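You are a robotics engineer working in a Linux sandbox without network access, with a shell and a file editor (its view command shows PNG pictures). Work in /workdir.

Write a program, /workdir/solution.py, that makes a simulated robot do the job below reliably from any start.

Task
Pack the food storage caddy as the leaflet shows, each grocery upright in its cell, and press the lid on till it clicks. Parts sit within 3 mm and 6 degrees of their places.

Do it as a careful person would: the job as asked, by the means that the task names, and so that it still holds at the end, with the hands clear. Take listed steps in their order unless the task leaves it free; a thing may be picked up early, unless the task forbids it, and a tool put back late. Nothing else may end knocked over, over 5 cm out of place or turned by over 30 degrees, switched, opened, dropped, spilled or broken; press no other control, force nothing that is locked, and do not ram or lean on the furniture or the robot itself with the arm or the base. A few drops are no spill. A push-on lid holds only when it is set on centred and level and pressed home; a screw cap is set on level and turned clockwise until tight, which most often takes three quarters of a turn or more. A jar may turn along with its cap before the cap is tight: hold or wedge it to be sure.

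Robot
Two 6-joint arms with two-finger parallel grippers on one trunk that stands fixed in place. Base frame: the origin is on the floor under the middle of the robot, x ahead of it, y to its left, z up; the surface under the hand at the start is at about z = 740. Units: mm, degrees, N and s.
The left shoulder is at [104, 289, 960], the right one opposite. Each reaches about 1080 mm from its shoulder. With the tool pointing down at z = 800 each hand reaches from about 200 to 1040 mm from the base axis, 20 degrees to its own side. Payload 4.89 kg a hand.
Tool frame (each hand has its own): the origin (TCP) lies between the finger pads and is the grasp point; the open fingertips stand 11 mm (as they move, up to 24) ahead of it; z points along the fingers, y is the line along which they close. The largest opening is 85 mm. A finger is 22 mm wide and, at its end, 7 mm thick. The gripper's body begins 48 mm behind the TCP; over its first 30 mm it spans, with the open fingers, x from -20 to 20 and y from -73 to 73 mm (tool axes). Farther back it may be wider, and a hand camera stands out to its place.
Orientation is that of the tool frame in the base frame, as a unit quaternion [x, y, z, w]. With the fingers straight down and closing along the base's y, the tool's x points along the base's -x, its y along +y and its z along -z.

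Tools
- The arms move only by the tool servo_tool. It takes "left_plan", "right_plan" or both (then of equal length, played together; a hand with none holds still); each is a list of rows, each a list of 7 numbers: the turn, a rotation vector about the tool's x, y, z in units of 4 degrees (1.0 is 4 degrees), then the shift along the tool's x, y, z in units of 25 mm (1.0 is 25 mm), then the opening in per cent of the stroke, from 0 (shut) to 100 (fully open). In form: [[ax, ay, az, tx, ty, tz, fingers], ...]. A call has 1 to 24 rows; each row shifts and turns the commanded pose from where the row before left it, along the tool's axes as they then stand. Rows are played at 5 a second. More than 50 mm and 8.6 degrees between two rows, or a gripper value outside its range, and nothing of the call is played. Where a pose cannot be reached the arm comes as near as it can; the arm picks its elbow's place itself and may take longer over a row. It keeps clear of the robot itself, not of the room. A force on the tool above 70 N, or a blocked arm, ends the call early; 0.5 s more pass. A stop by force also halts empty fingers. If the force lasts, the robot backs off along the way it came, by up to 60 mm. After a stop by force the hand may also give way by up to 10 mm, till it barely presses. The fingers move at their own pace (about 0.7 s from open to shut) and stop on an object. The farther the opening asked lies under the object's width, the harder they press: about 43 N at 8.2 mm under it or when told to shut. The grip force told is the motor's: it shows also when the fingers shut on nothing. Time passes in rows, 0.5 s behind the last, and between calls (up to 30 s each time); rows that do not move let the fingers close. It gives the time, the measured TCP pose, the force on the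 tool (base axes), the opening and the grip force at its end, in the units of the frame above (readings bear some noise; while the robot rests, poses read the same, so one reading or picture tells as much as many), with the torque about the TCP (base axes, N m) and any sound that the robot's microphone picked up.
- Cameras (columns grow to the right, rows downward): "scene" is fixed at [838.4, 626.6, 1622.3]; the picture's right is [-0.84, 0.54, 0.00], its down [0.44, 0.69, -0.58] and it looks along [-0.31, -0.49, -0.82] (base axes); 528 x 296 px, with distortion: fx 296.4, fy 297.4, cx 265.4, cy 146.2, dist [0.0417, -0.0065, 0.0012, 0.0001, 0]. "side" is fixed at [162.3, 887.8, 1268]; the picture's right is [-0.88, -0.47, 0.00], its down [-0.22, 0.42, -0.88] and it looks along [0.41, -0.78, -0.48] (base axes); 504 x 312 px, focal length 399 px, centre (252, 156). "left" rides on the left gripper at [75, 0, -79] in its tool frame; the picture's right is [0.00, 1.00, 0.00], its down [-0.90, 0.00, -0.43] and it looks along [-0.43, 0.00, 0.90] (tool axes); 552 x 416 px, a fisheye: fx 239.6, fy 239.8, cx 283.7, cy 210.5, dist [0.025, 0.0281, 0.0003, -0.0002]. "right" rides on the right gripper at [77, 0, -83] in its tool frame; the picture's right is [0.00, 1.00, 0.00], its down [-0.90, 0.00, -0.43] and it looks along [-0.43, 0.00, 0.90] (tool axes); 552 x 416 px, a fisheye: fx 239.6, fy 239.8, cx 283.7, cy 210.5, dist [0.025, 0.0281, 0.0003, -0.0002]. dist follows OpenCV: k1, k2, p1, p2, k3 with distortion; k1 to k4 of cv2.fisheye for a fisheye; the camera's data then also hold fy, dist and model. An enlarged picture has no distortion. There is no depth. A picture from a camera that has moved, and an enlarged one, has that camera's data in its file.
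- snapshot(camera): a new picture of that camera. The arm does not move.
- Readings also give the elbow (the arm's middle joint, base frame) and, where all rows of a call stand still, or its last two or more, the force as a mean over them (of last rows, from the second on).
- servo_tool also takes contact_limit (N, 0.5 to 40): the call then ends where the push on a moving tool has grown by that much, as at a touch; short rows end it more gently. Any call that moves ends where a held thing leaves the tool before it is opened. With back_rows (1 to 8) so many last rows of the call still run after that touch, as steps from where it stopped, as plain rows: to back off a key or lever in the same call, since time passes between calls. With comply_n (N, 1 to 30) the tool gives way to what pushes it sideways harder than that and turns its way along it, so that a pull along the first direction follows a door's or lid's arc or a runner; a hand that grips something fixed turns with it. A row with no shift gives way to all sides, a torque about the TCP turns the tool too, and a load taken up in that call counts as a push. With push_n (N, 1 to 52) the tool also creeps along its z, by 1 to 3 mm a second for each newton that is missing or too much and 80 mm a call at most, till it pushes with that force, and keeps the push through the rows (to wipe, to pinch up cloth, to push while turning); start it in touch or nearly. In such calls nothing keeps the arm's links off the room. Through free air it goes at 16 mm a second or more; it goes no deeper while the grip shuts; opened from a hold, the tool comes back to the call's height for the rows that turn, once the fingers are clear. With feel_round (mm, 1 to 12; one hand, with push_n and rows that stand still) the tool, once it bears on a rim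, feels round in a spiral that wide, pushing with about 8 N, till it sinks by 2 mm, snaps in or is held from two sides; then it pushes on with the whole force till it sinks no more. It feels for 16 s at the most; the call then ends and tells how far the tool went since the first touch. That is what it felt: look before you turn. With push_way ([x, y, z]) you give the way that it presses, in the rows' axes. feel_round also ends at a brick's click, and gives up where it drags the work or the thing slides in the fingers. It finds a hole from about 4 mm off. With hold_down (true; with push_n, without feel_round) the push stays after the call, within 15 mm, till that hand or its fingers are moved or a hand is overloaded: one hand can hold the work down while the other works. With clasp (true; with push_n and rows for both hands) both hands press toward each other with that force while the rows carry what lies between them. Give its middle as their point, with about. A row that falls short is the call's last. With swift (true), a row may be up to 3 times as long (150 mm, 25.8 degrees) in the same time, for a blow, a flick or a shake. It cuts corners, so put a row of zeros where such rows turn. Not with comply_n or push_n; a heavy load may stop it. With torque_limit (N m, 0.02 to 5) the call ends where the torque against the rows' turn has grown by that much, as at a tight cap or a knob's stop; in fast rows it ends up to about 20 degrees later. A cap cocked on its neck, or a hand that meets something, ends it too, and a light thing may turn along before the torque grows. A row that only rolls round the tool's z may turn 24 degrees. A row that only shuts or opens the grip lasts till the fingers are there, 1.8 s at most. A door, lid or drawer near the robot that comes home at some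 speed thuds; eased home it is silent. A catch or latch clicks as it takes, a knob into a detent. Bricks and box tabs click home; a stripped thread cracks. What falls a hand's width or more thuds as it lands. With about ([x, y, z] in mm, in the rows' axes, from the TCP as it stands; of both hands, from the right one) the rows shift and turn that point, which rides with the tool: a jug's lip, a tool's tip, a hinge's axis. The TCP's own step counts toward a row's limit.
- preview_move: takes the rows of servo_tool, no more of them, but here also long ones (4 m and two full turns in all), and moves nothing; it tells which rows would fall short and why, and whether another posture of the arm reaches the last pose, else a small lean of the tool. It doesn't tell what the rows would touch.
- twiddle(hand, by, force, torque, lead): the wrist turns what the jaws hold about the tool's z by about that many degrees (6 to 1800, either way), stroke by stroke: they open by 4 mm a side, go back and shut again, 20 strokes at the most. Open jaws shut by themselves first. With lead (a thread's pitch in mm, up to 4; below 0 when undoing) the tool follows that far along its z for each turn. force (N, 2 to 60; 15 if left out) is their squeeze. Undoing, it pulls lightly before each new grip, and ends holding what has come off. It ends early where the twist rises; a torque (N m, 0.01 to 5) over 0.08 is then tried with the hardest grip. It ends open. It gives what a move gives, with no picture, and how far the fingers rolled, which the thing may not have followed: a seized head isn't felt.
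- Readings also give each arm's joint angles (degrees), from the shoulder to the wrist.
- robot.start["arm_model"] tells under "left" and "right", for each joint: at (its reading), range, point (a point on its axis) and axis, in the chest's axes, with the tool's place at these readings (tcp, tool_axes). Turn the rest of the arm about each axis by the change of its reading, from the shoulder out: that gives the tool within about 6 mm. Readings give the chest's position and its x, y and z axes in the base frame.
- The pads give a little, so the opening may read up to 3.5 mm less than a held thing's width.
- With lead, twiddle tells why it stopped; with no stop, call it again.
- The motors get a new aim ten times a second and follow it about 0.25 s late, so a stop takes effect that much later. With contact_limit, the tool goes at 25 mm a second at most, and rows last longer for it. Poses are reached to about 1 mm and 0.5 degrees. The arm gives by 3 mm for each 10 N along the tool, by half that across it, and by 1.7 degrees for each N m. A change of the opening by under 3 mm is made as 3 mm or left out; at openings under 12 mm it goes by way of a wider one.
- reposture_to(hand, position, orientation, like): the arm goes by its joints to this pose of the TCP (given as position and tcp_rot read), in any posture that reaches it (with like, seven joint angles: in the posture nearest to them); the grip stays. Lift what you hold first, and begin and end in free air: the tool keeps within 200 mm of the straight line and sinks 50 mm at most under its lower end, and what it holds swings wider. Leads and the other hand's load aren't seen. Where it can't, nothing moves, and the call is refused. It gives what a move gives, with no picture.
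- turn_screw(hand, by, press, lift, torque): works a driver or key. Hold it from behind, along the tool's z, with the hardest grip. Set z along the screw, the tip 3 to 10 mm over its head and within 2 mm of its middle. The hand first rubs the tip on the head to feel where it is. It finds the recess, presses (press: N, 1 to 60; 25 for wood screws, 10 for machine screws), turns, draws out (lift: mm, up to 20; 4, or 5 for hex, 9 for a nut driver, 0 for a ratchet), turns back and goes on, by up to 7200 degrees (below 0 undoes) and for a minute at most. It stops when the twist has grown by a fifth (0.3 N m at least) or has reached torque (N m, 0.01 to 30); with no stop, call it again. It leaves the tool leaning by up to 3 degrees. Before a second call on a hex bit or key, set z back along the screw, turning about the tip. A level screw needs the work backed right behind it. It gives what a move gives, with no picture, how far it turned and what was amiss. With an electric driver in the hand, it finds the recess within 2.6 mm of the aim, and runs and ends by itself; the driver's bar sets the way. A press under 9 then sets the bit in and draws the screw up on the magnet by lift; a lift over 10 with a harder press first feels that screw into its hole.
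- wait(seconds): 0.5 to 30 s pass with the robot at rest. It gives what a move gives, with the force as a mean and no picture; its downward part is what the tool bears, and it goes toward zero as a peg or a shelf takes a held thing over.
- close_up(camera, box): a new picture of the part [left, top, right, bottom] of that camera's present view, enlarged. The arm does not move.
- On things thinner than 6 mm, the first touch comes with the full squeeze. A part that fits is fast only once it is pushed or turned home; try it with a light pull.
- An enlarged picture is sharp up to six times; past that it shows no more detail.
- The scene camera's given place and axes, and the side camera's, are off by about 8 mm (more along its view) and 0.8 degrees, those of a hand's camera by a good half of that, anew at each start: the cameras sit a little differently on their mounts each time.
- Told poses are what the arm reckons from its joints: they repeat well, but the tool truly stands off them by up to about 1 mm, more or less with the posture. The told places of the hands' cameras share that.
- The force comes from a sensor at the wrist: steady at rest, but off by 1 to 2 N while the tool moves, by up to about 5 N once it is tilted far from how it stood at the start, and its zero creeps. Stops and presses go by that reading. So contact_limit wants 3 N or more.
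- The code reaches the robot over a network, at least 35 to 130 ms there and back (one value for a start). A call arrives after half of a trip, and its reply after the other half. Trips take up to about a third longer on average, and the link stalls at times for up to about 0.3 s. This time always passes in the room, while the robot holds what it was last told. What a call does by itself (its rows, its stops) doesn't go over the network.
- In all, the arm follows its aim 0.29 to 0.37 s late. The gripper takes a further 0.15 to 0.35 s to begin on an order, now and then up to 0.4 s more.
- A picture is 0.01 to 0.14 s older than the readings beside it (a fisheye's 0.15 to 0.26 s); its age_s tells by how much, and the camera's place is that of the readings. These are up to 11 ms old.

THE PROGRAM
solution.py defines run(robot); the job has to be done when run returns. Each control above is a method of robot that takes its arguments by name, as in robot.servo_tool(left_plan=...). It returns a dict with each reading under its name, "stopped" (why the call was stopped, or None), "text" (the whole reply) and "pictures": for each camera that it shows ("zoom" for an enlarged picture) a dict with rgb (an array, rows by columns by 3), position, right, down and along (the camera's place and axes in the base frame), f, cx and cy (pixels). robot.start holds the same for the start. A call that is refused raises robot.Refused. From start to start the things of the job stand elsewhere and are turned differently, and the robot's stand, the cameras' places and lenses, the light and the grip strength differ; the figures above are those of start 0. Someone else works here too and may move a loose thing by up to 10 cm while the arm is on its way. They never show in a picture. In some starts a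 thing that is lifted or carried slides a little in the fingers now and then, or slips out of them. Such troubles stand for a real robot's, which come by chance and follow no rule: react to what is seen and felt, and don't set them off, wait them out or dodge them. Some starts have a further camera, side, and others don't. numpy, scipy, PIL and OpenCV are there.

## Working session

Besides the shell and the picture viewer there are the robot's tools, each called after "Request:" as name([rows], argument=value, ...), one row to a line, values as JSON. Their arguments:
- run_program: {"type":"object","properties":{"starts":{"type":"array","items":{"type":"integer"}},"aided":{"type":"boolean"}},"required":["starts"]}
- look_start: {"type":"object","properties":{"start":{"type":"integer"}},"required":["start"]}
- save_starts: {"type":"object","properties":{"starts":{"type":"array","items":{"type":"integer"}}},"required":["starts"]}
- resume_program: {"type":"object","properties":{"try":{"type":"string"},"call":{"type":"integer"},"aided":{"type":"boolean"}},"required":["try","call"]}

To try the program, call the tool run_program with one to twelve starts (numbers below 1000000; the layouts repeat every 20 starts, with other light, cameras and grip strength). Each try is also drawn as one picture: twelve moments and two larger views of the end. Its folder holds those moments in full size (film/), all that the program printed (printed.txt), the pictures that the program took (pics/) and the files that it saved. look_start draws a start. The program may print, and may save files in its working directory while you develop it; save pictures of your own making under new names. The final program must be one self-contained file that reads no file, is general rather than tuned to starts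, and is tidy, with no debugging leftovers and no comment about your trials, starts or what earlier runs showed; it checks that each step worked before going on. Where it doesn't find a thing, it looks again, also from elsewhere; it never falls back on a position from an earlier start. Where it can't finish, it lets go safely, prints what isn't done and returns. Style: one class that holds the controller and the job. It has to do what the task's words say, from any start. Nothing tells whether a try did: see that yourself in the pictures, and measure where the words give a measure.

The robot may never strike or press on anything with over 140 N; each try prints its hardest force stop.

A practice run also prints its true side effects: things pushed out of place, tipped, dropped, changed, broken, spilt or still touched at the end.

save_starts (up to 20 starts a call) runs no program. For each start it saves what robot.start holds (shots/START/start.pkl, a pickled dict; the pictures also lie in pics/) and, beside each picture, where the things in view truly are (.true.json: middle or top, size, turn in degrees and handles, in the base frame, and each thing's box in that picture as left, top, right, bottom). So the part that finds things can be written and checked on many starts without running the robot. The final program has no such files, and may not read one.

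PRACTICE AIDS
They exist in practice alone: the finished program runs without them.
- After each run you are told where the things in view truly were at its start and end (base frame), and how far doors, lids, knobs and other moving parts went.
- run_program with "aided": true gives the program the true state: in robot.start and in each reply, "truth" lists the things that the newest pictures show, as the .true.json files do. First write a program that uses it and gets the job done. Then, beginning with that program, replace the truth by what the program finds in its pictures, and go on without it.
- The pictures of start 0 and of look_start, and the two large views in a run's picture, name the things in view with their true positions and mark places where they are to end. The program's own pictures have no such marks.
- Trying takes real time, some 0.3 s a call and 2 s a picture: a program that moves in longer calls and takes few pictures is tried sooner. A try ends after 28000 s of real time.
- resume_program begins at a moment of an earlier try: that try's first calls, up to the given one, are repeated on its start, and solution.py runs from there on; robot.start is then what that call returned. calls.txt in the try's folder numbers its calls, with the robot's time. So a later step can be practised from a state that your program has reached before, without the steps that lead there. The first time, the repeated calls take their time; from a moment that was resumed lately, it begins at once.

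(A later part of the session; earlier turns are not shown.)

Request:
run_program(starts=[78,79,80,81,82,83,84,85,86,87,88,89])

```text
start 78: the program ran to its end; ended at 529 s after 376 calls; force stops 0; side effects: none; picture: runs/037_start78/film.png
truly, at the start (base frame, mm): storage caddy middle [678.0, 5.0, 770.0], turned 174.0 degrees; long partition middle [805.0, 283.0, 780.0], turned -96.0 degrees; short partition middle [770.0, 287.0, 780.0], turned -96.0 degrees; short partition middle [735.0, 290.0, 780.0], turned -96.0 degrees; tomato paste can middle [508.0, 48.0, 783.0], turned 114.0 degrees; tomato paste can middle [813.0, -272.0, 783.0], turned 55.0 degrees; saltine stack middle [642.0, -139.0, 783.0], turned 134.0 degrees; saltine stack middle [406.0, -11.0, 783.0], turned 168.0 degrees; salsa jar middle [731.0, -130.0, 780.0], turned -71.0 degrees; salsa jar middle [658.0, -335.0, 780.0], turned -132.0 degrees; caddy lid middle [569.0, 245.0, 777.0], turned 139.0 degrees; medium sauce bottle middle [605.0, 443.0, 799.0], turned -115.0 degrees; hot sauce bottle middle [687.0, 443.0, 799.0], turned -105.0 degrees; partition block middle [768.0, 287.0, 748.0], turned -96.0 degrees; mild sauce bottle middle [769.0, 443.0, 799.0], turned -80.0 degrees; price ticket middle [532.0, 447.0, 770.0], turned -90.0 degrees
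truly, at the end (base frame, mm): storage caddy middle [678.0, 5.0, 770.0], turned 174.0 degrees; long partition middle [678.0, 5.0, 779.0], turned 174.0 degrees; short partition middle [645.0, 9.0, 779.0], turned -96.0 degrees; short partition middle [711.0, 1.0, 779.0], turned -96.0 degrees; tomato paste can middle [748.0, 30.0, 787.0], turned 156.0 degrees; tomato paste can middle [741.0, -36.0, 787.0], turned 4.0 degrees; saltine stack middle [675.0, -29.0, 787.0], turned 174.0 degrees; saltine stack middle [682.0, 38.0, 787.0], turned -96.0 degrees; salsa jar middle [609.0, -22.0, 784.0], turned -76.0 degrees; salsa jar middle [615.0, 46.0, 784.0], turned 177.0 degrees; caddy lid middle [678.0, 5.0, 828.0], turned 174.0 degrees; price ticket middle [532.0, 525.0, 770.0], turned -90.0 degrees; price ticket middle [532.0, 603.0, 770.0], turned -90.0 degrees; mild sauce bottle middle [605.0, 525.0, 799.0], turned -55.0 degrees; hot sauce bottle middle [605.0, 607.0, 799.0], turned -45.0 degrees; price ticket middle [532.0, 447.0, 770.0], turned -90.0 degrees
truly, parts that move: yellow mailer left wall top turns from 90 (shut) to 0 (open) degrees: 0 at the start, 0 to 0 on the way, 0 at the end; yellow mailer left inner wall turns from 90 (shut) to 0 (open) degrees: 0 at the start, 0 to 0 on the way, 0 at the end; yellow mailer left outer wall turns from 90 (shut) to 0 (open) degrees: 0 at the start, 0 to 0 on the way, 0 at the end; yellow mailer left back ear turns from 90 (shut) to 0 (open) degrees: 0 at the start, 0 to 0 on the way, 0 at the end; yellow mailer left front ear turns from 90 (shut) to 0 (open) degrees: -0 at the start, -0 to -0 on the way, -0 at the end; yellow mailer left lid wing turns from 90 (shut) to 0 (open) degrees: 0 at the start, 0 to 0 on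 the way, 0 at the end
The caddy is packed and its lid has clicked.

start 79: the program ran to its end; ended at 555 s after 376 calls; force stops 0; side effects: none; picture: runs/037_start79/film.png
truly, at the start (base frame, mm): storage caddy middle [645.0, 97.0, 770.0], turned -90.0 degrees; long partition middle [818.0, 365.0, 780.0], turned -96.0 degrees; short partition middle [784.0, 368.0, 780.0], turned -96.0 degrees; short partition middle [749.0, 371.0, 780.0], turned -96.0 degrees; tomato paste can middle [490.0, -42.0, 783.0], turned -46.0 degrees; tomato paste can middle [797.0, -258.0, 783.0], turned -60.0 degrees; saltine stack middle [773.0, -66.0, 783.0], turned -28.0 degrees; saltine stack middle [767.0, 113.0, 783.0], turned 172.0 degrees; salsa jar middle [511.0, -172.0, 780.0], turned -18.0 degrees; salsa jar middle [648.0, -177.0, 780.0], turned 80.0 degrees; caddy lid middle [511.0, 350.0, 777.0], turned -137.0 degrees; sardine tin middle [612.0, -335.0, 750.0], turned -2.0 degrees; medium sauce bottle middle [655.0, 543.0, 799.0], turned -115.0 degrees; price ticket middle [582.0, 547.0, 770.0], turned -90.0 degrees; hot sauce bottle middle [737.0, 543.0, 799.0], turned -105.0 degrees; partition block middle [782.0, 368.0, 748.0], turned -96.0 degrees
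truly, at the end (base frame, mm): storage caddy middle [646.0, 96.0, 770.0], turned -89.0 degrees; long partition middle [646.0, 97.0, 779.0], turned 91.0 degrees; short partition middle [647.0, 63.0, 779.0], turned -179.0 degrees; short partition middle [645.0, 130.0, 779.0], turned -179.0 degrees; tomato paste can middle [679.0, 163.0, 787.0], turned 1.0 degrees; tomato paste can middle [612.0, 162.0, 787.0], turned -104.0 degrees; saltine stack middle [680.0, 96.0, 787.0], turned 1.0 degrees; saltine stack middle [613.0, 95.0, 787.0], turned -180.0 degrees; salsa jar middle [680.0, 29.0, 784.0], turned -62.0 degrees; salsa jar middle [614.0, 28.0, 784.0], turned 126.0 degrees; caddy lid middle [646.0, 96.0, 828.0], turned 91.0 degrees; price ticket middle [582.0, 547.0, 770.0], turned -90.0 degrees; price ticket middle [582.0, 625.0, 770.0], turned -90.0 degrees; yellow mailer left outer wall middle [464.0, -505.0, 741.0], turned to 0.0 degrees (shut 90.0, open 0.0); medium sauce bottle middle [655.0, 543.0, 799.0], turned -115.0 degrees; yellow mailer middle [464.0, -640.0, 741.0], turned -90.0 degrees
truly, parts that move: yellow mailer left outer wall turns from 90 (shut) to 0 (open) degrees: 0 at the start, 0 to 0 on the way, 0 at the end; yellow mailer left front ear turns from 90 (shut) to 0 (open) degrees: -0 at the start, -0 to -0 on the way, -0 at the end; yellow mailer left wall top turns from 90 (shut) to 0 (open) degrees: 0 at the start, 0 to 0 on the way, 0 at the end; yellow mailer front wall turns from 90 (shut) to 0 (open) degrees: 0 at the start, 0 to 0 on the way, 0 at the end; yellow mailer left lid wing turns from 90 (shut) to 0 (open) degrees: 0 at the start, 0 to 0 on the way, 0 at the end; yellow mailer left inner wall turns from 90 (shut) to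 0 (open) degrees: 0 at the start, 0 to 0 on the way, 0 at the end; yellow mailer left back ear turns from 90 (shut) to 0 (open) degrees: 0 at the start, 0 to 0 on the way, 0 at the end
The caddy is packed and its lid has clicked.

start 80: the program ran to its end; ended at 645 s after 414 calls; force stops 0; side effects: none; picture: runs/037_start80/film.png
truly, at the start (base frame, mm): storage caddy middle [510.0, 126.0, 770.0], turned -90.0 degrees; long partition middle [741.0, 366.0, 780.0], turned -100.0 degrees; short partition middle [707.0, 372.0, 780.0], turned -100.0 degrees; short partition middle [672.0, 378.0, 780.0], turned -100.0 degrees; tomato paste can middle [374.0, -102.0, 783.0], turned -31.0 degrees; tomato paste can middle [708.0, 162.0, 783.0], turned 86.0 degrees; saltine stack middle [538.0, -113.0, 783.0], turned 111.0 degrees; saltine stack middle [639.0, 64.0, 783.0], turned -75.0 degrees; salsa jar middle [671.0, -156.0, 780.0], turned -50.0 degrees; salsa jar middle [758.0, -187.0, 780.0], turned 96.0 degrees; caddy lid middle [444.0, 375.0, 777.0], turned 79.0 degrees; hot sauce bottle middle [637.0, 543.0, 799.0], turned -105.0 degrees; medium sauce bottle middle [555.0, 543.0, 799.0], turned -115.0 degrees; sardine tin middle [512.0, -335.0, 750.0], turned -2.0 degrees; mild sauce bottle middle [719.0, 543.0, 799.0], turned -80.0 degrees; medium sauce bottle middle [637.0, 625.0, 799.0], turned -30.0 degrees
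truly, at the end (base frame, mm): storage caddy middle [511.0, 125.0, 770.0], turned -90.0 degrees; long partition middle [511.0, 126.0, 779.0], turned 90.0 degrees; short partition middle [511.0, 92.0, 779.0], turned -180.0 degrees; short partition middle [511.0, 159.0, 779.0], turned -180.0 degrees; tomato paste can middle [478.0, 192.0, 787.0], turned -76.0 degrees; tomato paste can middle [545.0, 192.0, 787.0], turned 131.0 degrees; saltine stack middle [544.0, 125.0, 787.0], turned 90.0 degrees; saltine stack middle [477.0, 125.0, 787.0], turned -90.0 degrees; salsa jar middle [478.0, 57.0, 784.0], turned -5.0 degrees; salsa jar middle [545.0, 58.0, 784.0], turned 23.0 degrees; caddy lid middle [511.0, 125.0, 828.0], turned -90.0 degrees; medium sauce bottle middle [555.0, 543.0, 799.0], turned -115.0 degrees; price ticket middle [482.0, 547.0, 770.0], turned -90.0 degrees; mild sauce bottle middle [555.0, 625.0, 799.0], turned -55.0 degrees; price ticket middle [482.0, 625.0, 770.0], turned -90.0 degrees; hot sauce bottle middle [555.0, 707.0, 799.0], turned -45.0 degrees
truly, parts that move: yellow mailer left back ear turns from 90 (shut) to 0 (open) degrees: 0 at the start, 0 to 0 on the way, 0 at the end; yellow mailer back wall turns from 90 (shut) to 0 (open) degrees: -0 at the start, -0 to -0 on the way, -0 at the end; yellow mailer left outer wall turns from 90 (shut) to 0 (open) degrees: 0 at the start, 0 to 0 on the way, 0 at the end; yellow mailer left lid wing turns from 90 (shut) to 0 (open) degrees: 0 at the start, 0 to 0 on the way, 0 at the end; yellow mailer left inner wall turns from 90 (shut) to 0 (open) degrees: 0 at the start, 0 to 0 on the way, 0 at the end; yellow mailer left wall top turns from 90 (shut) to 0 (open) degrees: 0 at the start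, 0 to 0 on the way, 0 at the end
Setback: the jar slipped out of the fingers.
Looking for the jar.
The caddy is packed and its lid has clicked.

start 81: the program ran to its end; ended at 738 s after 452 calls; force stops 0; side effects: none; picture: runs/037_start81/film.png
truly, at the start (base frame, mm): storage caddy middle [529.0, 31.0, 770.0], turned -27.0 degrees; long partition middle [775.0, 336.0, 780.0], turned -71.0 degrees; short partition middle [742.0, 325.0, 780.0], turned -71.0 degrees; short partition middle [709.0, 314.0, 780.0], turned -71.0 degrees; tomato paste can middle [782.0, -53.0, 783.0], turned -156.0 degrees; tomato paste can middle [805.0, -177.0, 783.0], turned 112.0 degrees; saltine stack middle [595.0, -171.0, 783.0], turned -94.0 degrees; saltine stack middle [711.0, 91.0, 783.0], turned -174.0 degrees; salsa jar middle [902.0, -237.0, 780.0], turned 114.0 degrees; salsa jar middle [549.0, -250.0, 780.0], turned -13.0 degrees; caddy lid middle [476.0, 326.0, 777.0], turned -27.0 degrees; sardine tin middle [562.0, -385.0, 750.0], turned -2.0 degrees; partition block middle [741.0, 325.0, 748.0], turned -71.0 degrees; medium sauce bottle middle [605.0, 493.0, 799.0], turned -115.0 degrees; hot sauce bottle middle [687.0, 493.0, 799.0], turned -105.0 degrees; price ticket middle [532.0, 497.0, 770.0], turned -90.0 degrees
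truly, at the end (base frame, mm): storage caddy middle [532.0, 33.0, 770.0], turned -27.0 degrees; long partition middle [532.0, 34.0, 779.0], turned -27.0 degrees; short partition middle [562.0, 18.0, 779.0], turned 63.0 degrees; short partition middle [502.0, 49.0, 779.0], turned 63.0 degrees; tomato paste can middle [488.0, 92.0, 787.0], turned 134.0 degrees; tomato paste can middle [457.0, 33.0, 787.0], turned 130.0 degrees; saltine stack middle [548.0, 63.0, 787.0], turned -27.0 degrees; saltine stack middle [516.0, 3.0, 787.0], turned -117.0 degrees; salsa jar middle [606.0, 32.0, 784.0], turned 26.0 degrees; salsa jar middle [576.0, -26.0, 784.0], turned -83.0 degrees; caddy lid middle [532.0, 33.0, 828.0], turned -27.0 degrees; price ticket middle [532.0, 575.0, 770.0], turned -90.0 degrees; price ticket middle [532.0, 497.0, 770.0], turned -90.0 degrees; mild sauce bottle middle [605.0, 575.0, 799.0], turned -55.0 degrees; price ticket middle [532.0, 653.0, 770.0], turned -90.0 degrees; medium sauce bottle middle [605.0, 493.0, 799.0], turned -115.0 degrees
truly, parts that move: yellow mailer left outer wall turns from 90 (shut) to 0 (open) degrees: 0 at the start, 0 to 0 on the way, 0 at the end; yellow mailer left wall top turns from 90 (shut) to 0 (open) degrees: 0 at the start, 0 to 0 on the way, 0 at the end; yellow mailer left back ear turns from 90 (shut) to 0 (open) degrees: 0 at the start, 0 to 0 on the way, 0 at the end; yellow mailer left inner wall turns from 90 (shut) to 0 (open) degrees: 0 at the start, 0 to 0 on the way, 0 at the end; yellow mailer left front ear turns from 90 (shut) to 0 (open) degrees: -0 at the start, -0 to -0 on the way, -0 at the end; yellow mailer left lid wing turns from 90 (shut) to 0 (open) degrees: 0 at the start, 0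 to 0 on the way, 0 at the end
Setback: the jar slipped out of the fingers.
Looking for the jar.
Setback: the jar does not sit in its place.
The caddy is packed and its lid has clicked.

start 82: the program ran to its end; ended at 548 s after 375 calls; force stops 0; side effects: none; picture: runs/037_start82/film.png
truly, at the start (base frame, mm): storage caddy middle [576.0, -38.0, 770.0], turned -172.0 degrees; long partition middle [765.0, 233.0, 780.0], turned -95.0 degrees; short partition middle [730.0, 236.0, 780.0], turned -95.0 degrees; short partition middle [695.0, 239.0, 780.0], turned -95.0 degrees; tomato paste can middle [755.0, -15.0, 783.0], turned -28.0 degrees; tomato paste can middle [743.0, -376.0, 783.0], turned -105.0 degrees; saltine stack middle [670.0, -274.0, 783.0], turned -19.0 degrees; saltine stack middle [546.0, -266.0, 783.0], turned 41.0 degrees; salsa jar middle [743.0, -221.0, 780.0], turned 91.0 degrees; salsa jar middle [444.0, -322.0, 780.0], turned 163.0 degrees; caddy lid middle [437.0, 180.0, 777.0], turned 88.0 degrees; hot sauce bottle middle [687.0, 443.0, 799.0], turned -105.0 degrees; mild sauce bottle middle [769.0, 443.0, 799.0], turned -80.0 degrees; medium sauce bottle middle [605.0, 443.0, 799.0], turned -115.0 degrees; medium sauce bottle middle [687.0, 525.0, 799.0], turned -30.0 degrees; partition block middle [728.0, 236.0, 748.0], turned -95.0 degrees
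truly, at the end (base frame, mm): storage caddy middle [576.0, -38.0, 770.0], turned -172.0 degrees; long partition middle [577.0, -38.0, 779.0], turned -172.0 degrees; short partition middle [610.0, -33.0, 779.0], turned 98.0 degrees; short partition middle [543.0, -43.0, 779.0], turned 98.0 degrees; tomato paste can middle [647.0, -62.0, 787.0], turned -65.0 degrees; tomato paste can middle [638.0, 6.0, 787.0], turned -51.0 degrees; saltine stack middle [580.0, -71.0, 787.0], turned -82.0 degrees; saltine stack middle [571.0, -5.0, 787.0], turned -82.0 degrees; salsa jar middle [505.0, -14.0, 784.0], turned 55.0 degrees; salsa jar middle [515.0, -81.0, 784.0], turned -143.0 degrees; caddy lid middle [576.0, -38.0, 828.0], turned 8.0 degrees; price ticket middle [532.0, 525.0, 770.0], turned -90.0 degrees; price ticket middle [532.0, 603.0, 770.0], turned -90.0 degrees; mild sauce bottle middle [605.0, 525.0, 799.0], turned -55.0 degrees; hot sauce bottle middle [605.0, 607.0, 799.0], turned -45.0 degrees; price ticket middle [532.0, 447.0, 770.0], turned -90.0 degrees
truly, parts that move: yellow mailer left wall top turns from 90 (shut) to 0 (open) degrees: 0 at the start, 0 to 0 on the way, 0 at the end; yellow mailer left inner wall turns from 90 (shut) to 0 (open) degrees: 0 at the start, 0 to 0 on the way, 0 at the end; yellow mailer left outer wall turns from 90 (shut) to 0 (open) degrees: 0 at the start, 0 to 0 on the way, 0 at the end; yellow mailer left back ear turns from 90 (shut) to 0 (open) degrees: 0 at the start, 0 to 0 on the way, 0 at the end; yellow mailer left front ear turns from 90 (shut) to 0 (open) degrees: -0 at the start, -0 to -0 on the way, -0 at the end; yellow mailer left lid wing turns from 90 (shut) to 0 (open) degrees: 0 at the start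, 0 to 0 on the way, 0 at the end
The caddy is packed and its lid has clicked.

start 83: the program ran to its end; ended at 547 s after 375 calls; force stops 0; side effects: none; picture: runs/037_start83/film.png
truly, at the start (base frame, mm): storage caddy middle [671.0, 39.0, 770.0], turned -17.0 degrees; long partition middle [795.0, 286.0, 780.0], turned -101.0 degrees; short partition middle [761.0, 293.0, 780.0], turned -101.0 degrees; short partition middle [727.0, 300.0, 780.0], turned -101.0 degrees; tomato paste can middle [621.0, -115.0, 783.0], turned -7.0 degrees; tomato paste can middle [681.0, -314.0, 783.0], turned -29.0 degrees; saltine stack middle [788.0, -327.0, 783.0], turned 165.0 degrees; saltine stack middle [516.0, -177.0, 783.0], turned -167.0 degrees; salsa jar middle [724.0, -132.0, 780.0], turned -73.0 degrees; salsa jar middle [497.0, 18.0, 780.0], turned 49.0 degrees; caddy lid middle [523.0, 304.0, 777.0], turned -31.0 degrees; partition block middle [759.0, 293.0, 748.0], turned -101.0 degrees; sardine tin middle [562.0, -385.0, 750.0], turned -2.0 degrees; medium sauce bottle middle [605.0, 493.0, 799.0], turned -115.0 degrees; hot sauce bottle middle [687.0, 493.0, 799.0], turned -105.0 degrees; price ticket middle [532.0, 497.0, 770.0], turned -90.0 degrees
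truly, at the end (base frame, mm): storage caddy middle [672.0, 39.0, 770.0], turned -17.0 degrees; long partition middle [671.0, 40.0, 779.0], turned 163.0 degrees; short partition middle [639.0, 50.0, 779.0], turned -107.0 degrees; short partition middle [704.0, 30.0, 779.0], turned -107.0 degrees; tomato paste can middle [617.0, 90.0, 787.0], turned -69.0 degrees; tomato paste can middle [598.0, 26.0, 787.0], turned -2.0 degrees; saltine stack middle [682.0, 71.0, 787.0], turned -107.0 degrees; saltine stack middle [662.0, 6.0, 787.0], turned -107.0 degrees; salsa jar middle [726.0, -12.0, 784.0], turned -135.0 degrees; salsa jar middle [746.0, 50.0, 784.0], turned 77.0 degrees; caddy lid middle [672.0, 39.0, 828.0], turned -17.0 degrees; price ticket middle [532.0, 575.0, 770.0], turned -90.0 degrees; price ticket middle [532.0, 497.0, 770.0], turned -90.0 degrees; mild sauce bottle middle [605.0, 575.0, 799.0], turned -55.0 degrees; price ticket middle [532.0, 653.0, 770.0], turned -90.0 degrees; medium sauce bottle middle [605.0, 493.0, 799.0], turned -115.0 degrees
truly, parts that move: yellow mailer left outer wall turns from 90 (shut) to 0 (open) degrees: 0 at the start, 0 to 0 on the way, 0 at the end; yellow mailer left wall top turns from 90 (shut) to 0 (open) degrees: 0 at the start, 0 to 0 on the way, 0 at the end; yellow mailer left back ear turns from 90 (shut) to 0 (open) degrees: 0 at the start, 0 to 0 on the way, 0 at the end; yellow mailer left inner wall turns from 90 (shut) to 0 (open) degrees: 0 at the start, 0 to 0 on the way, 0 at the end; yellow mailer left front ear turns from 90 (shut) to 0 (open) degrees: -0 at the start, -0 to -0 on the way, -0 at the end; yellow mailer left lid wing turns from 90 (shut) to 0 (open) degrees: 0 at the start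, 0 to 0 on the way, 0 at the end
The caddy is packed and its lid has clicked.

start 84: the program ran to its end; ended at 620 s after 425 calls; force stops 0; side effects: none; picture: runs/037_start84/film.png
truly, at the start (base frame, mm): storage caddy middle [634.0, 131.0, 770.0], turned 4.0 degrees; long partition middle [753.0, 330.0, 780.0], turned -96.0 degrees; short partition middle [718.0, 333.0, 780.0], turned -96.0 degrees; short partition middle [684.0, 337.0, 780.0], turned -96.0 degrees; tomato paste can middle [535.0, -156.0, 783.0], turned 5.0 degrees; tomato paste can middle [317.0, -27.0, 783.0], turned -125.0 degrees; saltine stack middle [532.0, -64.0, 783.0], turned 127.0 degrees; saltine stack middle [443.0, -83.0, 783.0], turned -34.0 degrees; salsa jar middle [668.0, -235.0, 780.0], turned 43.0 degrees; salsa jar middle [625.0, -68.0, 780.0], turned 171.0 degrees; caddy lid middle [459.0, 351.0, 777.0], turned -52.0 degrees; sardine tin middle [512.0, -335.0, 750.0], turned -2.0 degrees; hot sauce bottle middle [637.0, 543.0, 799.0], turned -105.0 degrees; medium sauce bottle middle [555.0, 543.0, 799.0], turned -115.0 degrees; mild sauce bottle middle [719.0, 543.0, 799.0], turned -80.0 degrees; partition block middle [717.0, 334.0, 748.0], turned -96.0 degrees
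truly, at the end (base frame, mm): storage caddy middle [635.0, 130.0, 770.0], turned 4.0 degrees; long partition middle [635.0, 130.0, 779.0], turned -176.0 degrees; short partition middle [602.0, 127.0, 779.0], turned 94.0 degrees; short partition middle [668.0, 132.0, 779.0], turned 94.0 degrees; tomato paste can middle [566.0, 158.0, 787.0], turned -36.0 degrees; tomato paste can middle [571.0, 92.0, 787.0], turned -76.0 degrees; saltine stack middle [637.0, 97.0, 787.0], turned 5.0 degrees; saltine stack middle [633.0, 164.0, 787.0], turned -86.0 degrees; salsa jar middle [700.0, 168.0, 784.0], turned 92.0 degrees; salsa jar middle [704.0, 102.0, 784.0], turned 131.0 degrees; caddy lid middle [635.0, 130.0, 828.0], turned 4.0 degrees; medium sauce bottle middle [555.0, 543.0, 799.0], turned -115.0 degrees; price ticket middle [482.0, 547.0, 770.0], turned -90.0 degrees; mild sauce bottle middle [555.0, 625.0, 799.0], turned -55.0 degrees; price ticket middle [482.0, 625.0, 770.0], turned -90.0 degrees; hot sauce bottle middle [555.0, 707.0, 799.0], turned -45.0 degrees
truly, parts that move: yellow mailer left back ear turns from 90 (shut) to 0 (open) degrees: 0 at the start, 0 to 0 on the way, 0 at the end; yellow mailer back wall turns from 90 (shut) to 0 (open) degrees: -0 at the start, -0 to -0 on the way, -0 at the end; yellow mailer left outer wall turns from 90 (shut) to 0 (open) degrees: 0 at the start, 0 to 0 on the way, 0 at the end; yellow mailer left lid wing turns from 90 (shut) to 0 (open) degrees: 0 at the start, 0 to 0 on the way, 0 at the end; yellow mailer left inner wall turns from 90 (shut) to 0 (open) degrees: 0 at the start, 0 to 0 on the way, 0 at the end; yellow mailer left wall top turns from 90 (shut) to 0 (open) degrees: 0 at the start,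 0 to 0 on the way, 0 at the end
Setback: the saltine stack is not where it was.
Looking for the saltine stack.
The caddy is packed and its lid has clicked.

start 85: the program ran to its end; ended at 746 s after 476 calls; force stops 0; side effects: none; picture: runs/037_start85/film.png
truly, at the start (base frame, mm): storage caddy middle [528.0, -1.0, 770.0], turned 95.0 degrees; long partition middle [738.0, 246.0, 780.0], turned -91.0 degrees; short partition middle [703.0, 246.0, 780.0], turned -91.0 degrees; short partition middle [668.0, 247.0, 780.0], turned -91.0 degrees; tomato paste can middle [742.0, -282.0, 783.0], turned 79.0 degrees; tomato paste can middle [638.0, -202.0, 783.0], turned -156.0 degrees; saltine stack middle [396.0, -294.0, 783.0], turned -87.0 degrees; saltine stack middle [787.0, -155.0, 783.0], turned -50.0 degrees; salsa jar middle [739.0, -23.0, 780.0], turned 23.0 degrees; salsa jar middle [553.0, -310.0, 780.0], turned 82.0 degrees; caddy lid middle [500.0, 262.0, 777.0], turned -71.0 degrees; sardine tin middle [562.0, -435.0, 750.0], turned -2.0 degrees; partition block middle [702.0, 246.0, 748.0], turned -91.0 degrees; medium sauce bottle middle [605.0, 443.0, 799.0], turned -115.0 degrees; price ticket middle [532.0, 447.0, 770.0], turned -90.0 degrees; hot sauce bottle middle [687.0, 443.0, 799.0], turned -105.0 degrees
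truly, at the end (base frame, mm): storage caddy middle [529.0, 0.0, 770.0], turned 95.0 degrees; long partition middle [529.0, -1.0, 779.0], turned -85.0 degrees; short partition middle [532.0, -33.0, 779.0], turned -175.0 degrees; short partition middle [526.0, 33.0, 779.0], turned -175.0 degrees; tomato paste can middle [568.0, -63.0, 787.0], turned 166.0 degrees; tomato paste can middle [502.0, -69.0, 787.0], turned -104.0 degrees; saltine stack middle [562.0, 2.0, 787.0], turned -86.0 degrees; saltine stack middle [496.0, -2.0, 787.0], turned -85.0 degrees; salsa jar middle [557.0, 69.0, 784.0], turned 72.0 degrees; salsa jar middle [490.0, 63.0, 784.0], turned 42.0 degrees; caddy lid middle [529.0, 0.0, 828.0], turned -85.0 degrees; price ticket middle [532.0, 525.0, 770.0], turned -90.0 degrees; price ticket middle [532.0, 603.0, 770.0], turned -90.0 degrees; mild sauce bottle middle [605.0, 525.0, 799.0], turned -55.0 degrees; hot sauce bottle middle [605.0, 607.0, 799.0], turned -45.0 degrees; price ticket middle [532.0, 447.0, 770.0], turned -90.0 degrees
truly, parts that move: yellow mailer left wall top turns from 90 (shut) to 0 (open) degrees: 0 at the start, 0 to 0 on the way, 0 at the end; yellow mailer left inner wall turns from 90 (shut) to 0 (open) degrees: 0 at the start, 0 to 0 on the way, 0 at the end; yellow mailer left outer wall turns from 90 (shut) to 0 (open) degrees: 0 at the start, 0 to 0 on the way, 0 at the end; yellow mailer left back ear turns from 90 (shut) to 0 (open) degrees: 0 at the start, 0 to 0 on the way, 0 at the end; yellow mailer left front ear turns from 90 (shut) to 0 (open) degrees: -0 at the start, -0 to -0 on the way, -0 at the end; yellow mailer left lid wing turns from 90 (shut) to 0 (open) degrees: 0 at the start, 0 to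 0 on the way, 0 at the end
Setback: the long partition slipped out of the fingers.
Looking for the long partition.
Setback: the long partition is not where it was.
Looking for the long partition.
Setback: the short partition leans.
Setback: the can slipped out of the fingers.
Looking for the can.
The caddy is packed and its lid has clicked.

start 86: the program ran to its end; ended at 562 s after 375 calls; force stops 0; side effects: none; picture: runs/037_start86/film.png
truly, at the start (base frame, mm): storage caddy middle [800.0, -70.0, 770.0], turned -99.0 degrees; long partition middle [904.0, 227.0, 780.0], turned -89.0 degrees; short partition middle [869.0, 226.0, 780.0], turned -89.0 degrees; short partition middle [834.0, 225.0, 780.0], turned -89.0 degrees; tomato paste can middle [684.0, 111.0, 783.0], turned -156.0 degrees; tomato paste can middle [922.0, -265.0, 783.0], turned -63.0 degrees; saltine stack middle [597.0, -339.0, 783.0], turned -75.0 degrees; saltine stack middle [626.0, 9.0, 783.0], turned 6.0 degrees; salsa jar middle [692.0, -253.0, 780.0], turned 144.0 degrees; salsa jar middle [573.0, -180.0, 780.0], turned 75.0 degrees; caddy lid middle [601.0, 271.0, 777.0], turned -168.0 degrees; sardine tin middle [662.0, -435.0, 750.0], turned -2.0 degrees; medium sauce bottle middle [705.0, 443.0, 799.0], turned -115.0 degrees; yellow mailer left inner wall middle [514.0, -536.0, 741.0], turned to 0.0 degrees (shut 90.0, open 0.0); price ticket middle [632.0, 447.0, 770.0], turned -90.0 degrees; hot sauce bottle middle [787.0, 443.0, 799.0], turned -105.0 degrees
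truly, at the end (base frame, mm): storage caddy middle [801.0, -72.0, 770.0], turned -99.0 degrees; long partition middle [802.0, -71.0, 779.0], turned -99.0 degrees; short partition middle [797.0, -105.0, 779.0], turned -9.0 degrees; short partition middle [807.0, -38.0, 779.0], turned -9.0 degrees; tomato paste can middle [779.0, 0.0, 787.0], turned 151.0 degrees; tomato paste can middle [845.0, -12.0, 787.0], turned -27.0 degrees; saltine stack middle [834.0, -77.0, 787.0], turned -99.0 degrees; saltine stack middle [768.0, -67.0, 787.0], turned -10.0 degrees; salsa jar middle [824.0, -143.0, 784.0], turned 89.0 degrees; salsa jar middle [758.0, -133.0, 784.0], turned 111.0 degrees; caddy lid middle [801.0, -72.0, 828.0], turned -99.0 degrees; yellow mailer left front ear middle [423.0, -612.0, 741.0], turned to -0.0 degrees (shut 90.0, open 0.0); yellow mailer left wall top middle [514.0, -570.0, 741.0], turned to 0.0 degrees (shut 90.0, open 0.0); yellow mailer left inner wall middle [514.0, -536.0, 741.0], turned to 0.0 degrees (shut 90.0, open 0.0); yellow mailer left outer wall middle [514.0, -605.0, 741.0], turned to 0.0 degrees (shut 90.0, open 0.0); price ticket middle [632.0, 525.0, 770.0], turned -90.0 degrees
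truly, parts that move: yellow mailer left inner wall turns from 90 (shut) to 0 (open) degrees: 0 at the start, 0 to 0 on the way, 0 at the end; yellow mailer left front ear turns from 90 (shut) to 0 (open) degrees: -0 at the start, -0 to -0 on the way, -0 at the end; yellow mailer left wall top turns from 90 (shut) to 0 (open) degrees: 0 at the start, 0 to 0 on the way, 0 at the end; yellow mailer left outer wall turns from 90 (shut) to 0 (open) degrees: 0 at the start, 0 to 0 on the way, 0 at the end; yellow mailer left back ear turns from 90 (shut) to 0 (open) degrees: 0 at the start, 0 to 0 on the way, 0 at the end
The caddy is packed and its lid has clicked.

start 87: the program ran to its end; ended at 572 s after 376 calls; force stops 0; side effects: none; picture: runs/037_start87/film.png
truly, at the start (base frame, mm): storage caddy middle [401.0, -64.0, 770.0], turned -94.0 degrees; long partition middle [728.0, 180.0, 780.0], turned -72.0 degrees; short partition middle [695.0, 169.0, 780.0], turned -72.0 degrees; short partition middle [661.0, 159.0, 780.0], turned -72.0 degrees; tomato paste can middle [696.0, -389.0, 783.0], turned -154.0 degrees; tomato paste can middle [482.0, -363.0, 783.0], turned -73.0 degrees; saltine stack middle [420.0, -249.0, 783.0], turned -7.0 degrees; saltine stack middle [615.0, -127.0, 783.0], turned -108.0 degrees; salsa jar middle [727.0, -133.0, 780.0], turned -165.0 degrees; salsa jar middle [617.0, -24.0, 780.0], turned 50.0 degrees; caddy lid middle [436.0, 209.0, 777.0], turned -98.0 degrees; partition block middle [693.0, 169.0, 748.0], turned -72.0 degrees; medium sauce bottle middle [555.0, 393.0, 799.0], turned -115.0 degrees; hot sauce bottle middle [637.0, 393.0, 799.0], turned -105.0 degrees; sardine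 tin middle [512.0, -485.0, 750.0], turned -2.0 degrees; mild sauce bottle middle [719.0, 393.0, 799.0], turned -80.0 degrees
truly, at the end (base frame, mm): storage caddy middle [403.0, -65.0, 770.0], turned -94.0 degrees; long partition middle [404.0, -64.0, 779.0], turned 86.0 degrees; short partition middle [406.0, -31.0, 779.0], turned -4.0 degrees; short partition middle [402.0, -98.0, 779.0], turned -4.0 degrees; tomato paste can middle [441.0, -1.0, 787.0], turned -112.0 degrees; tomato paste can middle [374.0, 4.0, 787.0], turned -121.0 degrees; saltine stack middle [437.0, -67.0, 787.0], turned -4.0 degrees; saltine stack middle [370.0, -63.0, 787.0], turned -94.0 degrees; salsa jar middle [365.0, -130.0, 784.0], turned -123.0 degrees; salsa jar middle [432.0, -133.0, 784.0], turned 1.0 degrees; caddy lid middle [403.0, -65.0, 828.0], turned -94.0 degrees; hot sauce bottle middle [555.0, 557.0, 799.0], turned -45.0 degrees; price ticket middle [482.0, 553.0, 770.0], turned -90.0 degrees; mild sauce bottle middle [555.0, 475.0, 799.0], turned -55.0 degrees; price ticket middle [482.0, 475.0, 770.0], turned -90.0 degrees; mild sauce bottle middle [637.0, 557.0, 799.0], turned -140.0 degrees
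truly, parts that move: yellow mailer left inner wall turns from 90 (shut) to 0 (open) degrees: 0 at the start, 0 to 0 on the way, 0 at the end; yellow mailer left back ear turns from 90 (shut) to 0 (open) degrees: 0 at the start, 0 to 0 on the way, 0 at the end; yellow mailer left wall top turns from 90 (shut) to 0 (open) degrees: 0 at the start, 0 to 0 on the way, 0 at the end; yellow mailer left outer wall turns from 90 (shut) to 0 (open) degrees: 0 at the start, 0 to 0 on the way, 0 at the end; yellow mailer left lid wing turns from 90 (shut) to 0 (open) degrees: 0 at the start, 0 to 0 on the way, 0 at the end
The caddy is packed and its lid has clicked.

start 88: the program ran to its end; ended at 551 s after 368 calls; force stops 0; side effects: none; picture: runs/037_start88/film.png
truly, at the start (base frame, mm): storage caddy middle [616.0, -135.0, 770.0], turned -104.0 degrees; long partition middle [798.0, 154.0, 780.0], turned -97.0 degrees; short partition middle [764.0, 159.0, 780.0], turned -97.0 degrees; short partition middle [729.0, 164.0, 780.0], turned -97.0 degrees; tomato paste can middle [775.0, -207.0, 783.0], turned 159.0 degrees; tomato paste can middle [784.0, -450.0, 783.0], turned -165.0 degrees; saltine stack middle [514.0, -352.0, 783.0], turned 169.0 degrees; saltine stack middle [703.0, -313.0, 783.0], turned 120.0 degrees; salsa jar middle [448.0, -92.0, 780.0], turned 84.0 degrees; salsa jar middle [436.0, -184.0, 780.0], turned 57.0 degrees; caddy lid middle [453.0, 113.0, 777.0], turned -150.0 degrees; sardine tin middle [562.0, -535.0, 750.0], turned -2.0 degrees; medium sauce bottle middle [605.0, 343.0, 799.0], turned -115.0 degrees; price ticket middle [532.0, 347.0, 770.0], turned -90.0 degrees; hot sauce bottle middle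 [687.0, 343.0, 799.0], turned -105.0 degrees; partition block middle [762.0, 159.0, 748.0], turned -97.0 degrees
truly, at the end (base frame, mm): storage caddy middle [616.0, -135.0, 770.0], turned -104.0 degrees; long partition middle [617.0, -134.0, 779.0], turned -104.0 degrees; short partition middle [624.0, -102.0, 779.0], turned 166.0 degrees; short partition middle [609.0, -168.0, 779.0], turned 166.0 degrees; tomato paste can middle [665.0, -79.0, 787.0], turned -170.0 degrees; tomato paste can middle [600.0, -64.0, 787.0], turned 137.0 degrees; saltine stack middle [584.0, -128.0, 787.0], turned 166.0 degrees; saltine stack middle [649.0, -144.0, 787.0], turned 76.0 degrees; salsa jar middle [633.0, -209.0, 784.0], turned 25.0 degrees; salsa jar middle [567.0, -193.0, 784.0], turned 58.0 degrees; caddy lid middle [616.0, -135.0, 828.0], turned -104.0 degrees; price ticket middle [532.0, 503.0, 770.0], turned -90.0 degrees; hot sauce bottle middle [605.0, 507.0, 799.0], turned -45.0 degrees; price ticket middle [532.0, 425.0, 770.0], turned -90.0 degrees; yellow mailer left inner wall middle [414.0, -636.0, 741.0], turned to 0.0 degrees (shut 90.0, open 0.0); sardine tin middle [562.0, -535.0, 750.0], turned -2.0 degrees
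truly, parts that move: yellow mailer left inner wall turns from 90 (shut) to 0 (open) degrees: 0 at the start, 0 to 0 on the way, 0 at the end; yellow mailer left wall top turns from 90 (shut) to 0 (open) degrees: 0 at the start, 0 to 0 on the way, 0 at the end; yellow mailer left outer wall turns from 90 (shut) to 0 (open) degrees: 0 at the start, 0 to 0 on the way, 0 at the end; yellow mailer left back ear turns from 90 (shut) to 0 (open) degrees: 0 at the start, 0 to 0 on the way, 0 at the end; yellow mailer left lid wing turns from 90 (shut) to 0 (open) degrees: 0 at the start, 0 to 0 on the way, 0 at the end
The caddy is packed and its lid has clicked.

start 89: the program ran to its end; ended at 668 s after 430 calls; force stops 0; side effects: none; picture: runs/037_start89/film.png
truly, at the start (base frame, mm): storage caddy middle [582.0, -8.0, 770.0], turned -99.0 degrees; long partition middle [806.0, 287.0, 780.0], turned -86.0 degrees; short partition middle [771.0, 285.0, 780.0], turned -86.0 degrees; short partition middle [736.0, 282.0, 780.0], turned -86.0 degrees; tomato paste can middle [431.0, 9.0, 783.0], turned 145.0 degrees; tomato paste can middle [772.0, 25.0, 783.0], turned -75.0 degrees; saltine stack middle [582.0, -346.0, 783.0], turned 115.0 degrees; saltine stack middle [534.0, -198.0, 783.0], turned -172.0 degrees; salsa jar middle [688.0, -208.0, 780.0], turned -28.0 degrees; salsa jar middle [802.0, -368.0, 780.0], turned 83.0 degrees; caddy lid middle [497.0, 235.0, 777.0], turned -176.0 degrees; medium sauce bottle middle [605.0, 443.0, 799.0], turned -115.0 degrees; hot sauce bottle middle [687.0, 443.0, 799.0], turned -105.0 degrees; partition block middle [769.0, 285.0, 748.0], turned -86.0 degrees; mild sauce bottle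 middle [769.0, 443.0, 799.0], turned -80.0 degrees; price ticket middle [532.0, 447.0, 770.0], turned -90.0 degrees
truly, at the end (base frame, mm): storage caddy middle [582.0, -9.0, 770.0], turned -99.0 degrees; long partition middle [583.0, -8.0, 779.0], turned 81.0 degrees; short partition middle [577.0, -42.0, 779.0], turned -9.0 degrees; short partition middle [588.0, 25.0, 779.0], turned -9.0 degrees; tomato paste can middle [559.0, 63.0, 787.0], turned 90.0 degrees; tomato paste can middle [626.0, 51.0, 787.0], turned -40.0 degrees; saltine stack middle [615.0, -15.0, 787.0], turned 81.0 degrees; saltine stack middle [550.0, -4.0, 787.0], turned 170.0 degrees; salsa jar middle [539.0, -70.0, 784.0], turned 8.0 degrees; salsa jar middle [605.0, -81.0, 784.0], turned 116.0 degrees; caddy lid middle [582.0, -9.0, 828.0], turned -99.0 degrees; price ticket middle [532.0, 525.0, 770.0], turned -90.0 degrees; price ticket middle [532.0, 603.0, 770.0], turned -90.0 degrees; mild sauce bottle middle [605.0, 525.0, 799.0], turned -55.0 degrees; hot sauce bottle middle [605.0, 607.0, 799.0], turned -45.0 degrees; price ticket middle [532.0, 447.0, 770.0], turned -90.0 degrees
truly, parts that move: yellow mailer left wall top turns from 90 (shut) to 0 (open) degrees: 0 at the start, 0 to 0 on the way, 0 at the end; yellow mailer left inner wall turns from 90 (shut) to 0 (open) degrees: 0 at the start, 0 to 0 on the way, 0 at the end; yellow mailer left outer wall turns from 90 (shut) to 0 (open) degrees: 0 at the start, 0 to 0 on the way, 0 at the end; yellow mailer left back ear turns from 90 (shut) to 0 (open) degrees: 0 at the start, 0 to 0 on the way, 0 at the end; yellow mailer left front ear turns from 90 (shut) to 0 (open) degrees: -0 at the start, -0 to -0 on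 the way, -0 at the end; yellow mailer left lid wing turns from 90 (shut) to 0 (open) degrees: 0 at the start, 0 to 0 on the way, 0 at the end
Setback: the short partition does not sit well in the fingers.
Setback: the jar slipped out of the fingers.
Looking for the jar.
The caddy is packed and its lid has clicked.
```

```bash
cd /workdir; cat dev/chk.py; head -2 dev/end028.txt; cat > dev/end037.txt <<'E'
78  678 5 174  678 5 174  645 9 -96 711 1 -96  748 30 741 -36  675 -29 174 682 38 -96  609 -22 615 46  678 5 174
79  646 96 -89  646 97 91  647 63 -179 645 130 -179  679 163 612 162  680 96 1 613 95 -180  680 29 614 28  646 96 91
80  511 125 -90  511 126 90  511 92 -180 511 159 -180  478 192 545 192  544 125 90 477 125 -90  478 57 545 58  511 125 -90
81  532 33 -27  532 34 -27  562 18 63 502 49 63  488 92 457 33  548 63 -27 516 3 -117  606 32 576 -26  532 33 -27
82  576 -38 -172  577 -38 -172  610 -33 98 543 -43 98  647 -62 638 6  580 -71 -82 571 -5 -82  505 -14 515 -81  576 -38 8
83  672 39 -17  671 40 163  639 50 -107 704 30 -107  617 90 598 26  682 71 -107 662 6 -107  726 -12 746 50  672 39 -17
84  635 130 4  635 130 -176  602 127 94 668 132 94  566 158 571 92  637 97 5 633 164 -86  700 168 704 102  635 130 4
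85  529 0 95  529 -1 -85  532 -33 -175 526 33 -175  568 -63 502 -69  562 2 -86 496 -2 -85  557 69 490 63  529 0 -85
86  801 -72 -99  802 -71 -99  797 -105 -9 807 -38 -9  779 0 845 -12  834 -77 -99 768 -67 -10  824 -143 758 -133  801 -72 -99
87  403 -65 -94  404 -64 86  406 -31 -4 402 -98 -4  441 -1 374 4  437 -67 -4 370 -63 -94  365 -130 432 -133  403 -65 -94
88  616 -135 -104  617 -134 -104  624 -102 166 609 -168 166  665 -79 600 -64  584 -128 166 649 -144 76  633 -209 567 -193  616 -135 -104
89  582 -9 -99  583 -8 81  577 -42 -9 588 25 -9  559 63 626 51  615 -15 81 550 -4 170  539 -70 605 -81  582 -9 -99
E
python dev/chk.py dev/end037.txt
```

```text
import sys,numpy as np
# line: start | caddy x y yaw | long x y yaw | short x y yaw (2) | can x y (2) | salt x y yaw (2) | jar x y (2) | lid x y yaw
for line in open(sys.argv[1]):
    v=list(map(float,line.split())); 
    if not v: continue
    n=int(v.pop(0)); cx,cy,cyaw=v[:3]; v=v[3:]; out=[]; worst=0; wa=0
    for name,seats,per,off in [('long',[(0,0)],180,0)]+2*[('short',[(-33.5,0),(33.5,0)],180,90)]+2*[('can',[(-67,-33.5),(-67,33.5)],0,0)]+2*[('salt',[(0,-33.5),(0,33.5)],90,0)]+2*[('jar',[(67,-33.5),(67,33.5)],0,0)]+[('lid',[(0,0)],180,0)]:
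        x,y=v[:2]; v=v[2:]; a=0
        if per: a=abs((v.pop(0)-cyaw-off+per/2)%per-per/2)
        p=complex(x-cx,y-cy)*np.exp(-1j*np.radians(cyaw)); e=min((p-complex(*s) for s in seats),key=abs)
        out.append('%s %.1f'%(name,abs(e))+('(%.1f,%.1f)'%(e.real,e.imag) if abs(e)>2 else '')); worst=max(worst,abs(e)); wa=max(wa,a)
    assert not v
    print(n,'worst %.1f mm %.0f deg |'%(worst,wa),' '.join(out))
56 543 1 -82  543 2 98  539 35 -172 548 -32 -172  568 72 501 62  576 5 -82 510 -4 8  585 -61 519 -70  543 1 98
57 610 -21 -10  610 -20 170  643 -26 80 577 -15 80  551 22 540 -43  616 12 80 605 -54 80  671 -65 682 1  610 -21 -10
78 worst 1.3 mm 0 deg | long 0.0 short 0.6 short 0.6 can 1.3 can 0.7 salt 0.8 salt 0.6 jar 1.3 jar 0.7 lid 0.0
79 worst 1.0 mm 1 deg | long 1.0 short 0.6 short 0.7 can 0.9 can 0.8 salt 0.8 salt 0.6 jar 0.9 jar 0.5 lid 0.0
80 worst 1.1 mm 0 deg | long 1.0 short 0.5 short 0.5 can 0.5 can 0.5 salt 0.5 salt 0.5 jar 1.1 jar 0.5 lid 0.0
81 worst 1.4 mm 0 deg | long 1.0 short 0.3 short 0.8 can 1.4 can 0.6 salt 0.8 salt 0.8 jar 1.0 jar 1.4 lid 0.0
82 worst 1.5 mm 0 deg | long 1.0 short 0.9 short 0.4 can 0.2 can 1.5 salt 0.7 salt 0.4 jar 0.2 jar 0.8 lid 0.0
83 worst 1.5 mm 0 deg | long 1.4 short 1.5 short 0.8 can 1.0 can 0.6 salt 0.2 salt 1.0 jar 0.7 jar 1.5 lid 0.0
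84 worst 0.8 mm 1 deg | long 0.0 short 0.8 short 0.5 can 0.8 can 0.5 salt 0.5 salt 0.7 jar 0.5 jar 0.8 lid 0.0
85 worst 1.0 mm 1 deg | long 1.0 short 0.4 short 0.4 can 0.9 can 0.9 salt 1.0 salt 1.0 jar 0.8 jar 0.9 lid 0.0
86 worst 1.4 mm 1 deg | long 1.4 short 1.2 short 1.2 can 0.8 can 1.0 salt 0.3 salt 0.3 jar 0.6 jar 0.6 lid 0.0
87 worst 1.4 mm 0 deg | long 1.4 short 0.9 short 1.4 can 0.5 can 0.3 salt 0.7 salt 0.5 jar 0.5 jar 1.2 lid 0.0
88 worst 2.1 mm 0 deg | long 1.4 short 0.5 short 1.2 can 0.9 can 2.1(2.0,0.8) salt 1.2 salt 1.0 jar 1.1 jar 1.1 lid 0.0
89 worst 1.4 mm 1 deg | long 1.4 short 0.3 short 1.2 can 0.7 can 1.0 salt 0.8 salt 1.1 jar 0.6 jar 0.7 lid 0.0
```

View /workdir/runs/037_start85/film.png

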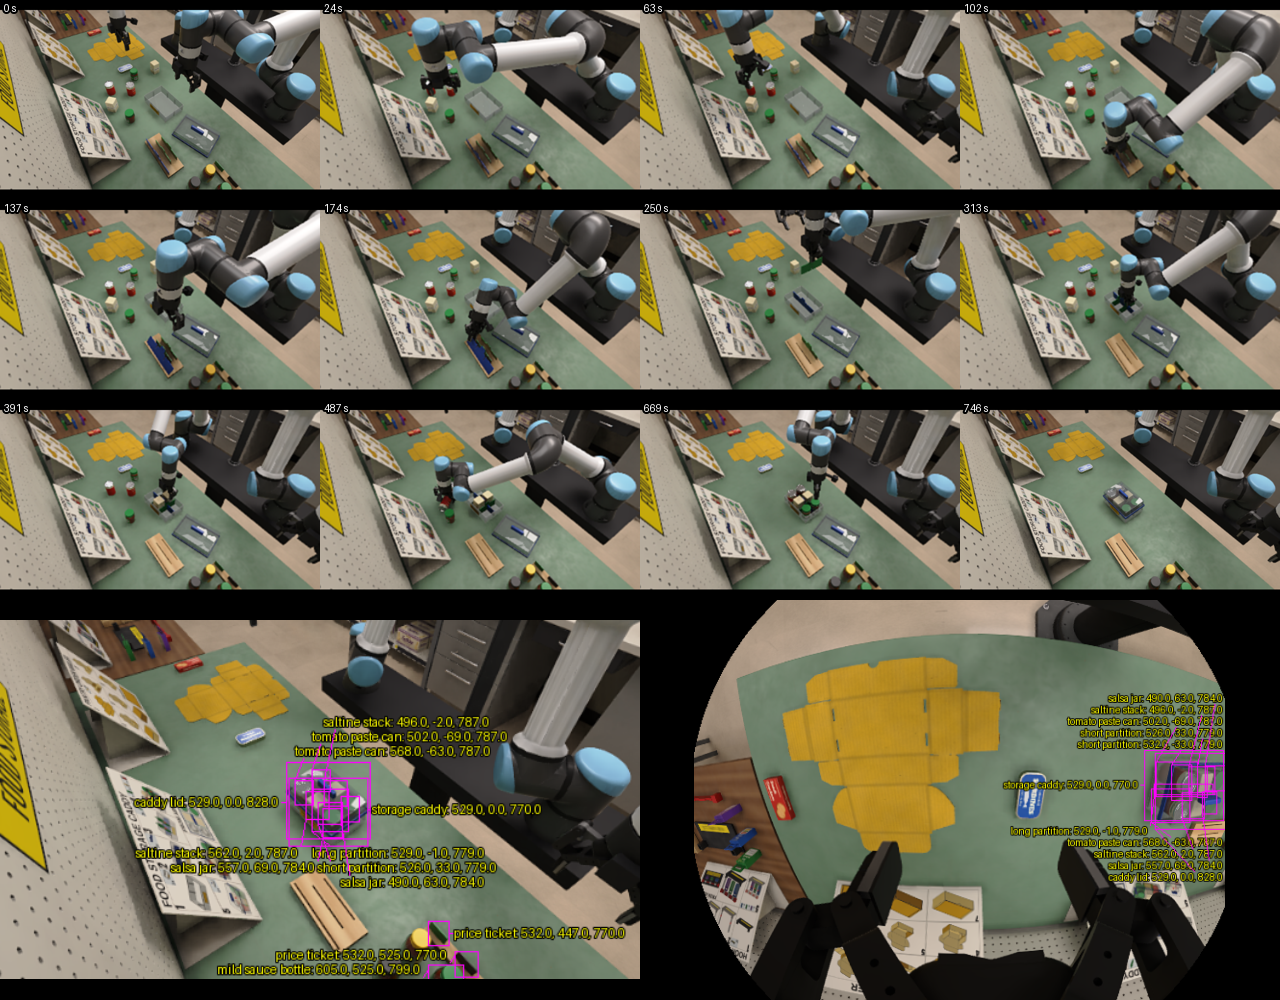

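```bash
cd /workdir; ls runs/037_start81; ls runs/037_start81/pics | grep png | tail -22 | tr '\n' ' '; python - <<'E'
import glob, cv2, numpy as np
rows=[]
for s in (80,81,85,89):
    f=sorted(glob.glob(f'runs/037_start{s}/pics/*.png'))
    pick=f[-19:-6:3][:5]
    print(s,[p.split('/')[-1] for p in pick])
    rows.append(np.hstack([cv2.putText(cv2.resize(cv2.imread(p),(330,300)),str(s),(5,25),0,0.8,(0,255,255),2) for p in pick]))
cv2.imwrite('v/pre_lid.png',np.vstack(rows))
E
```

```text
calls.txt
film
film.png
pics
printed.txt
solution.py
425_zoom.png 426_zoom.png 438_zoom.png 439_zoom.png 442_zoom.png 443_zoom.png 448_zoom.png 449_zoom.png 453_zoom.png 454_zoom.png 458_zoom.png 459_zoom.png 463_zoom.png 464_zoom.png 468_zoom.png 469_zoom.png 472_zoom.png 475_zoom.png 483_zoom.png 484_zoom.png 486_zoom.png 487_zoom.png 80 ['399_zoom.png', '407_zoom.png', '413_zoom.png', '423_zoom.png', '429_zoom.png']
81 ['439_zoom.png', '448_zoom.png', '454_zoom.png', '463_zoom.png', '469_zoom.png']
85 ['462_zoom.png', '471_zoom.png', '477_zoom.png', '486_zoom.png', '492_zoom.png']
89 ['416_zoom.png', '424_zoom.png', '430_zoom.png', '440_zoom.png', '446_zoom.png']
```

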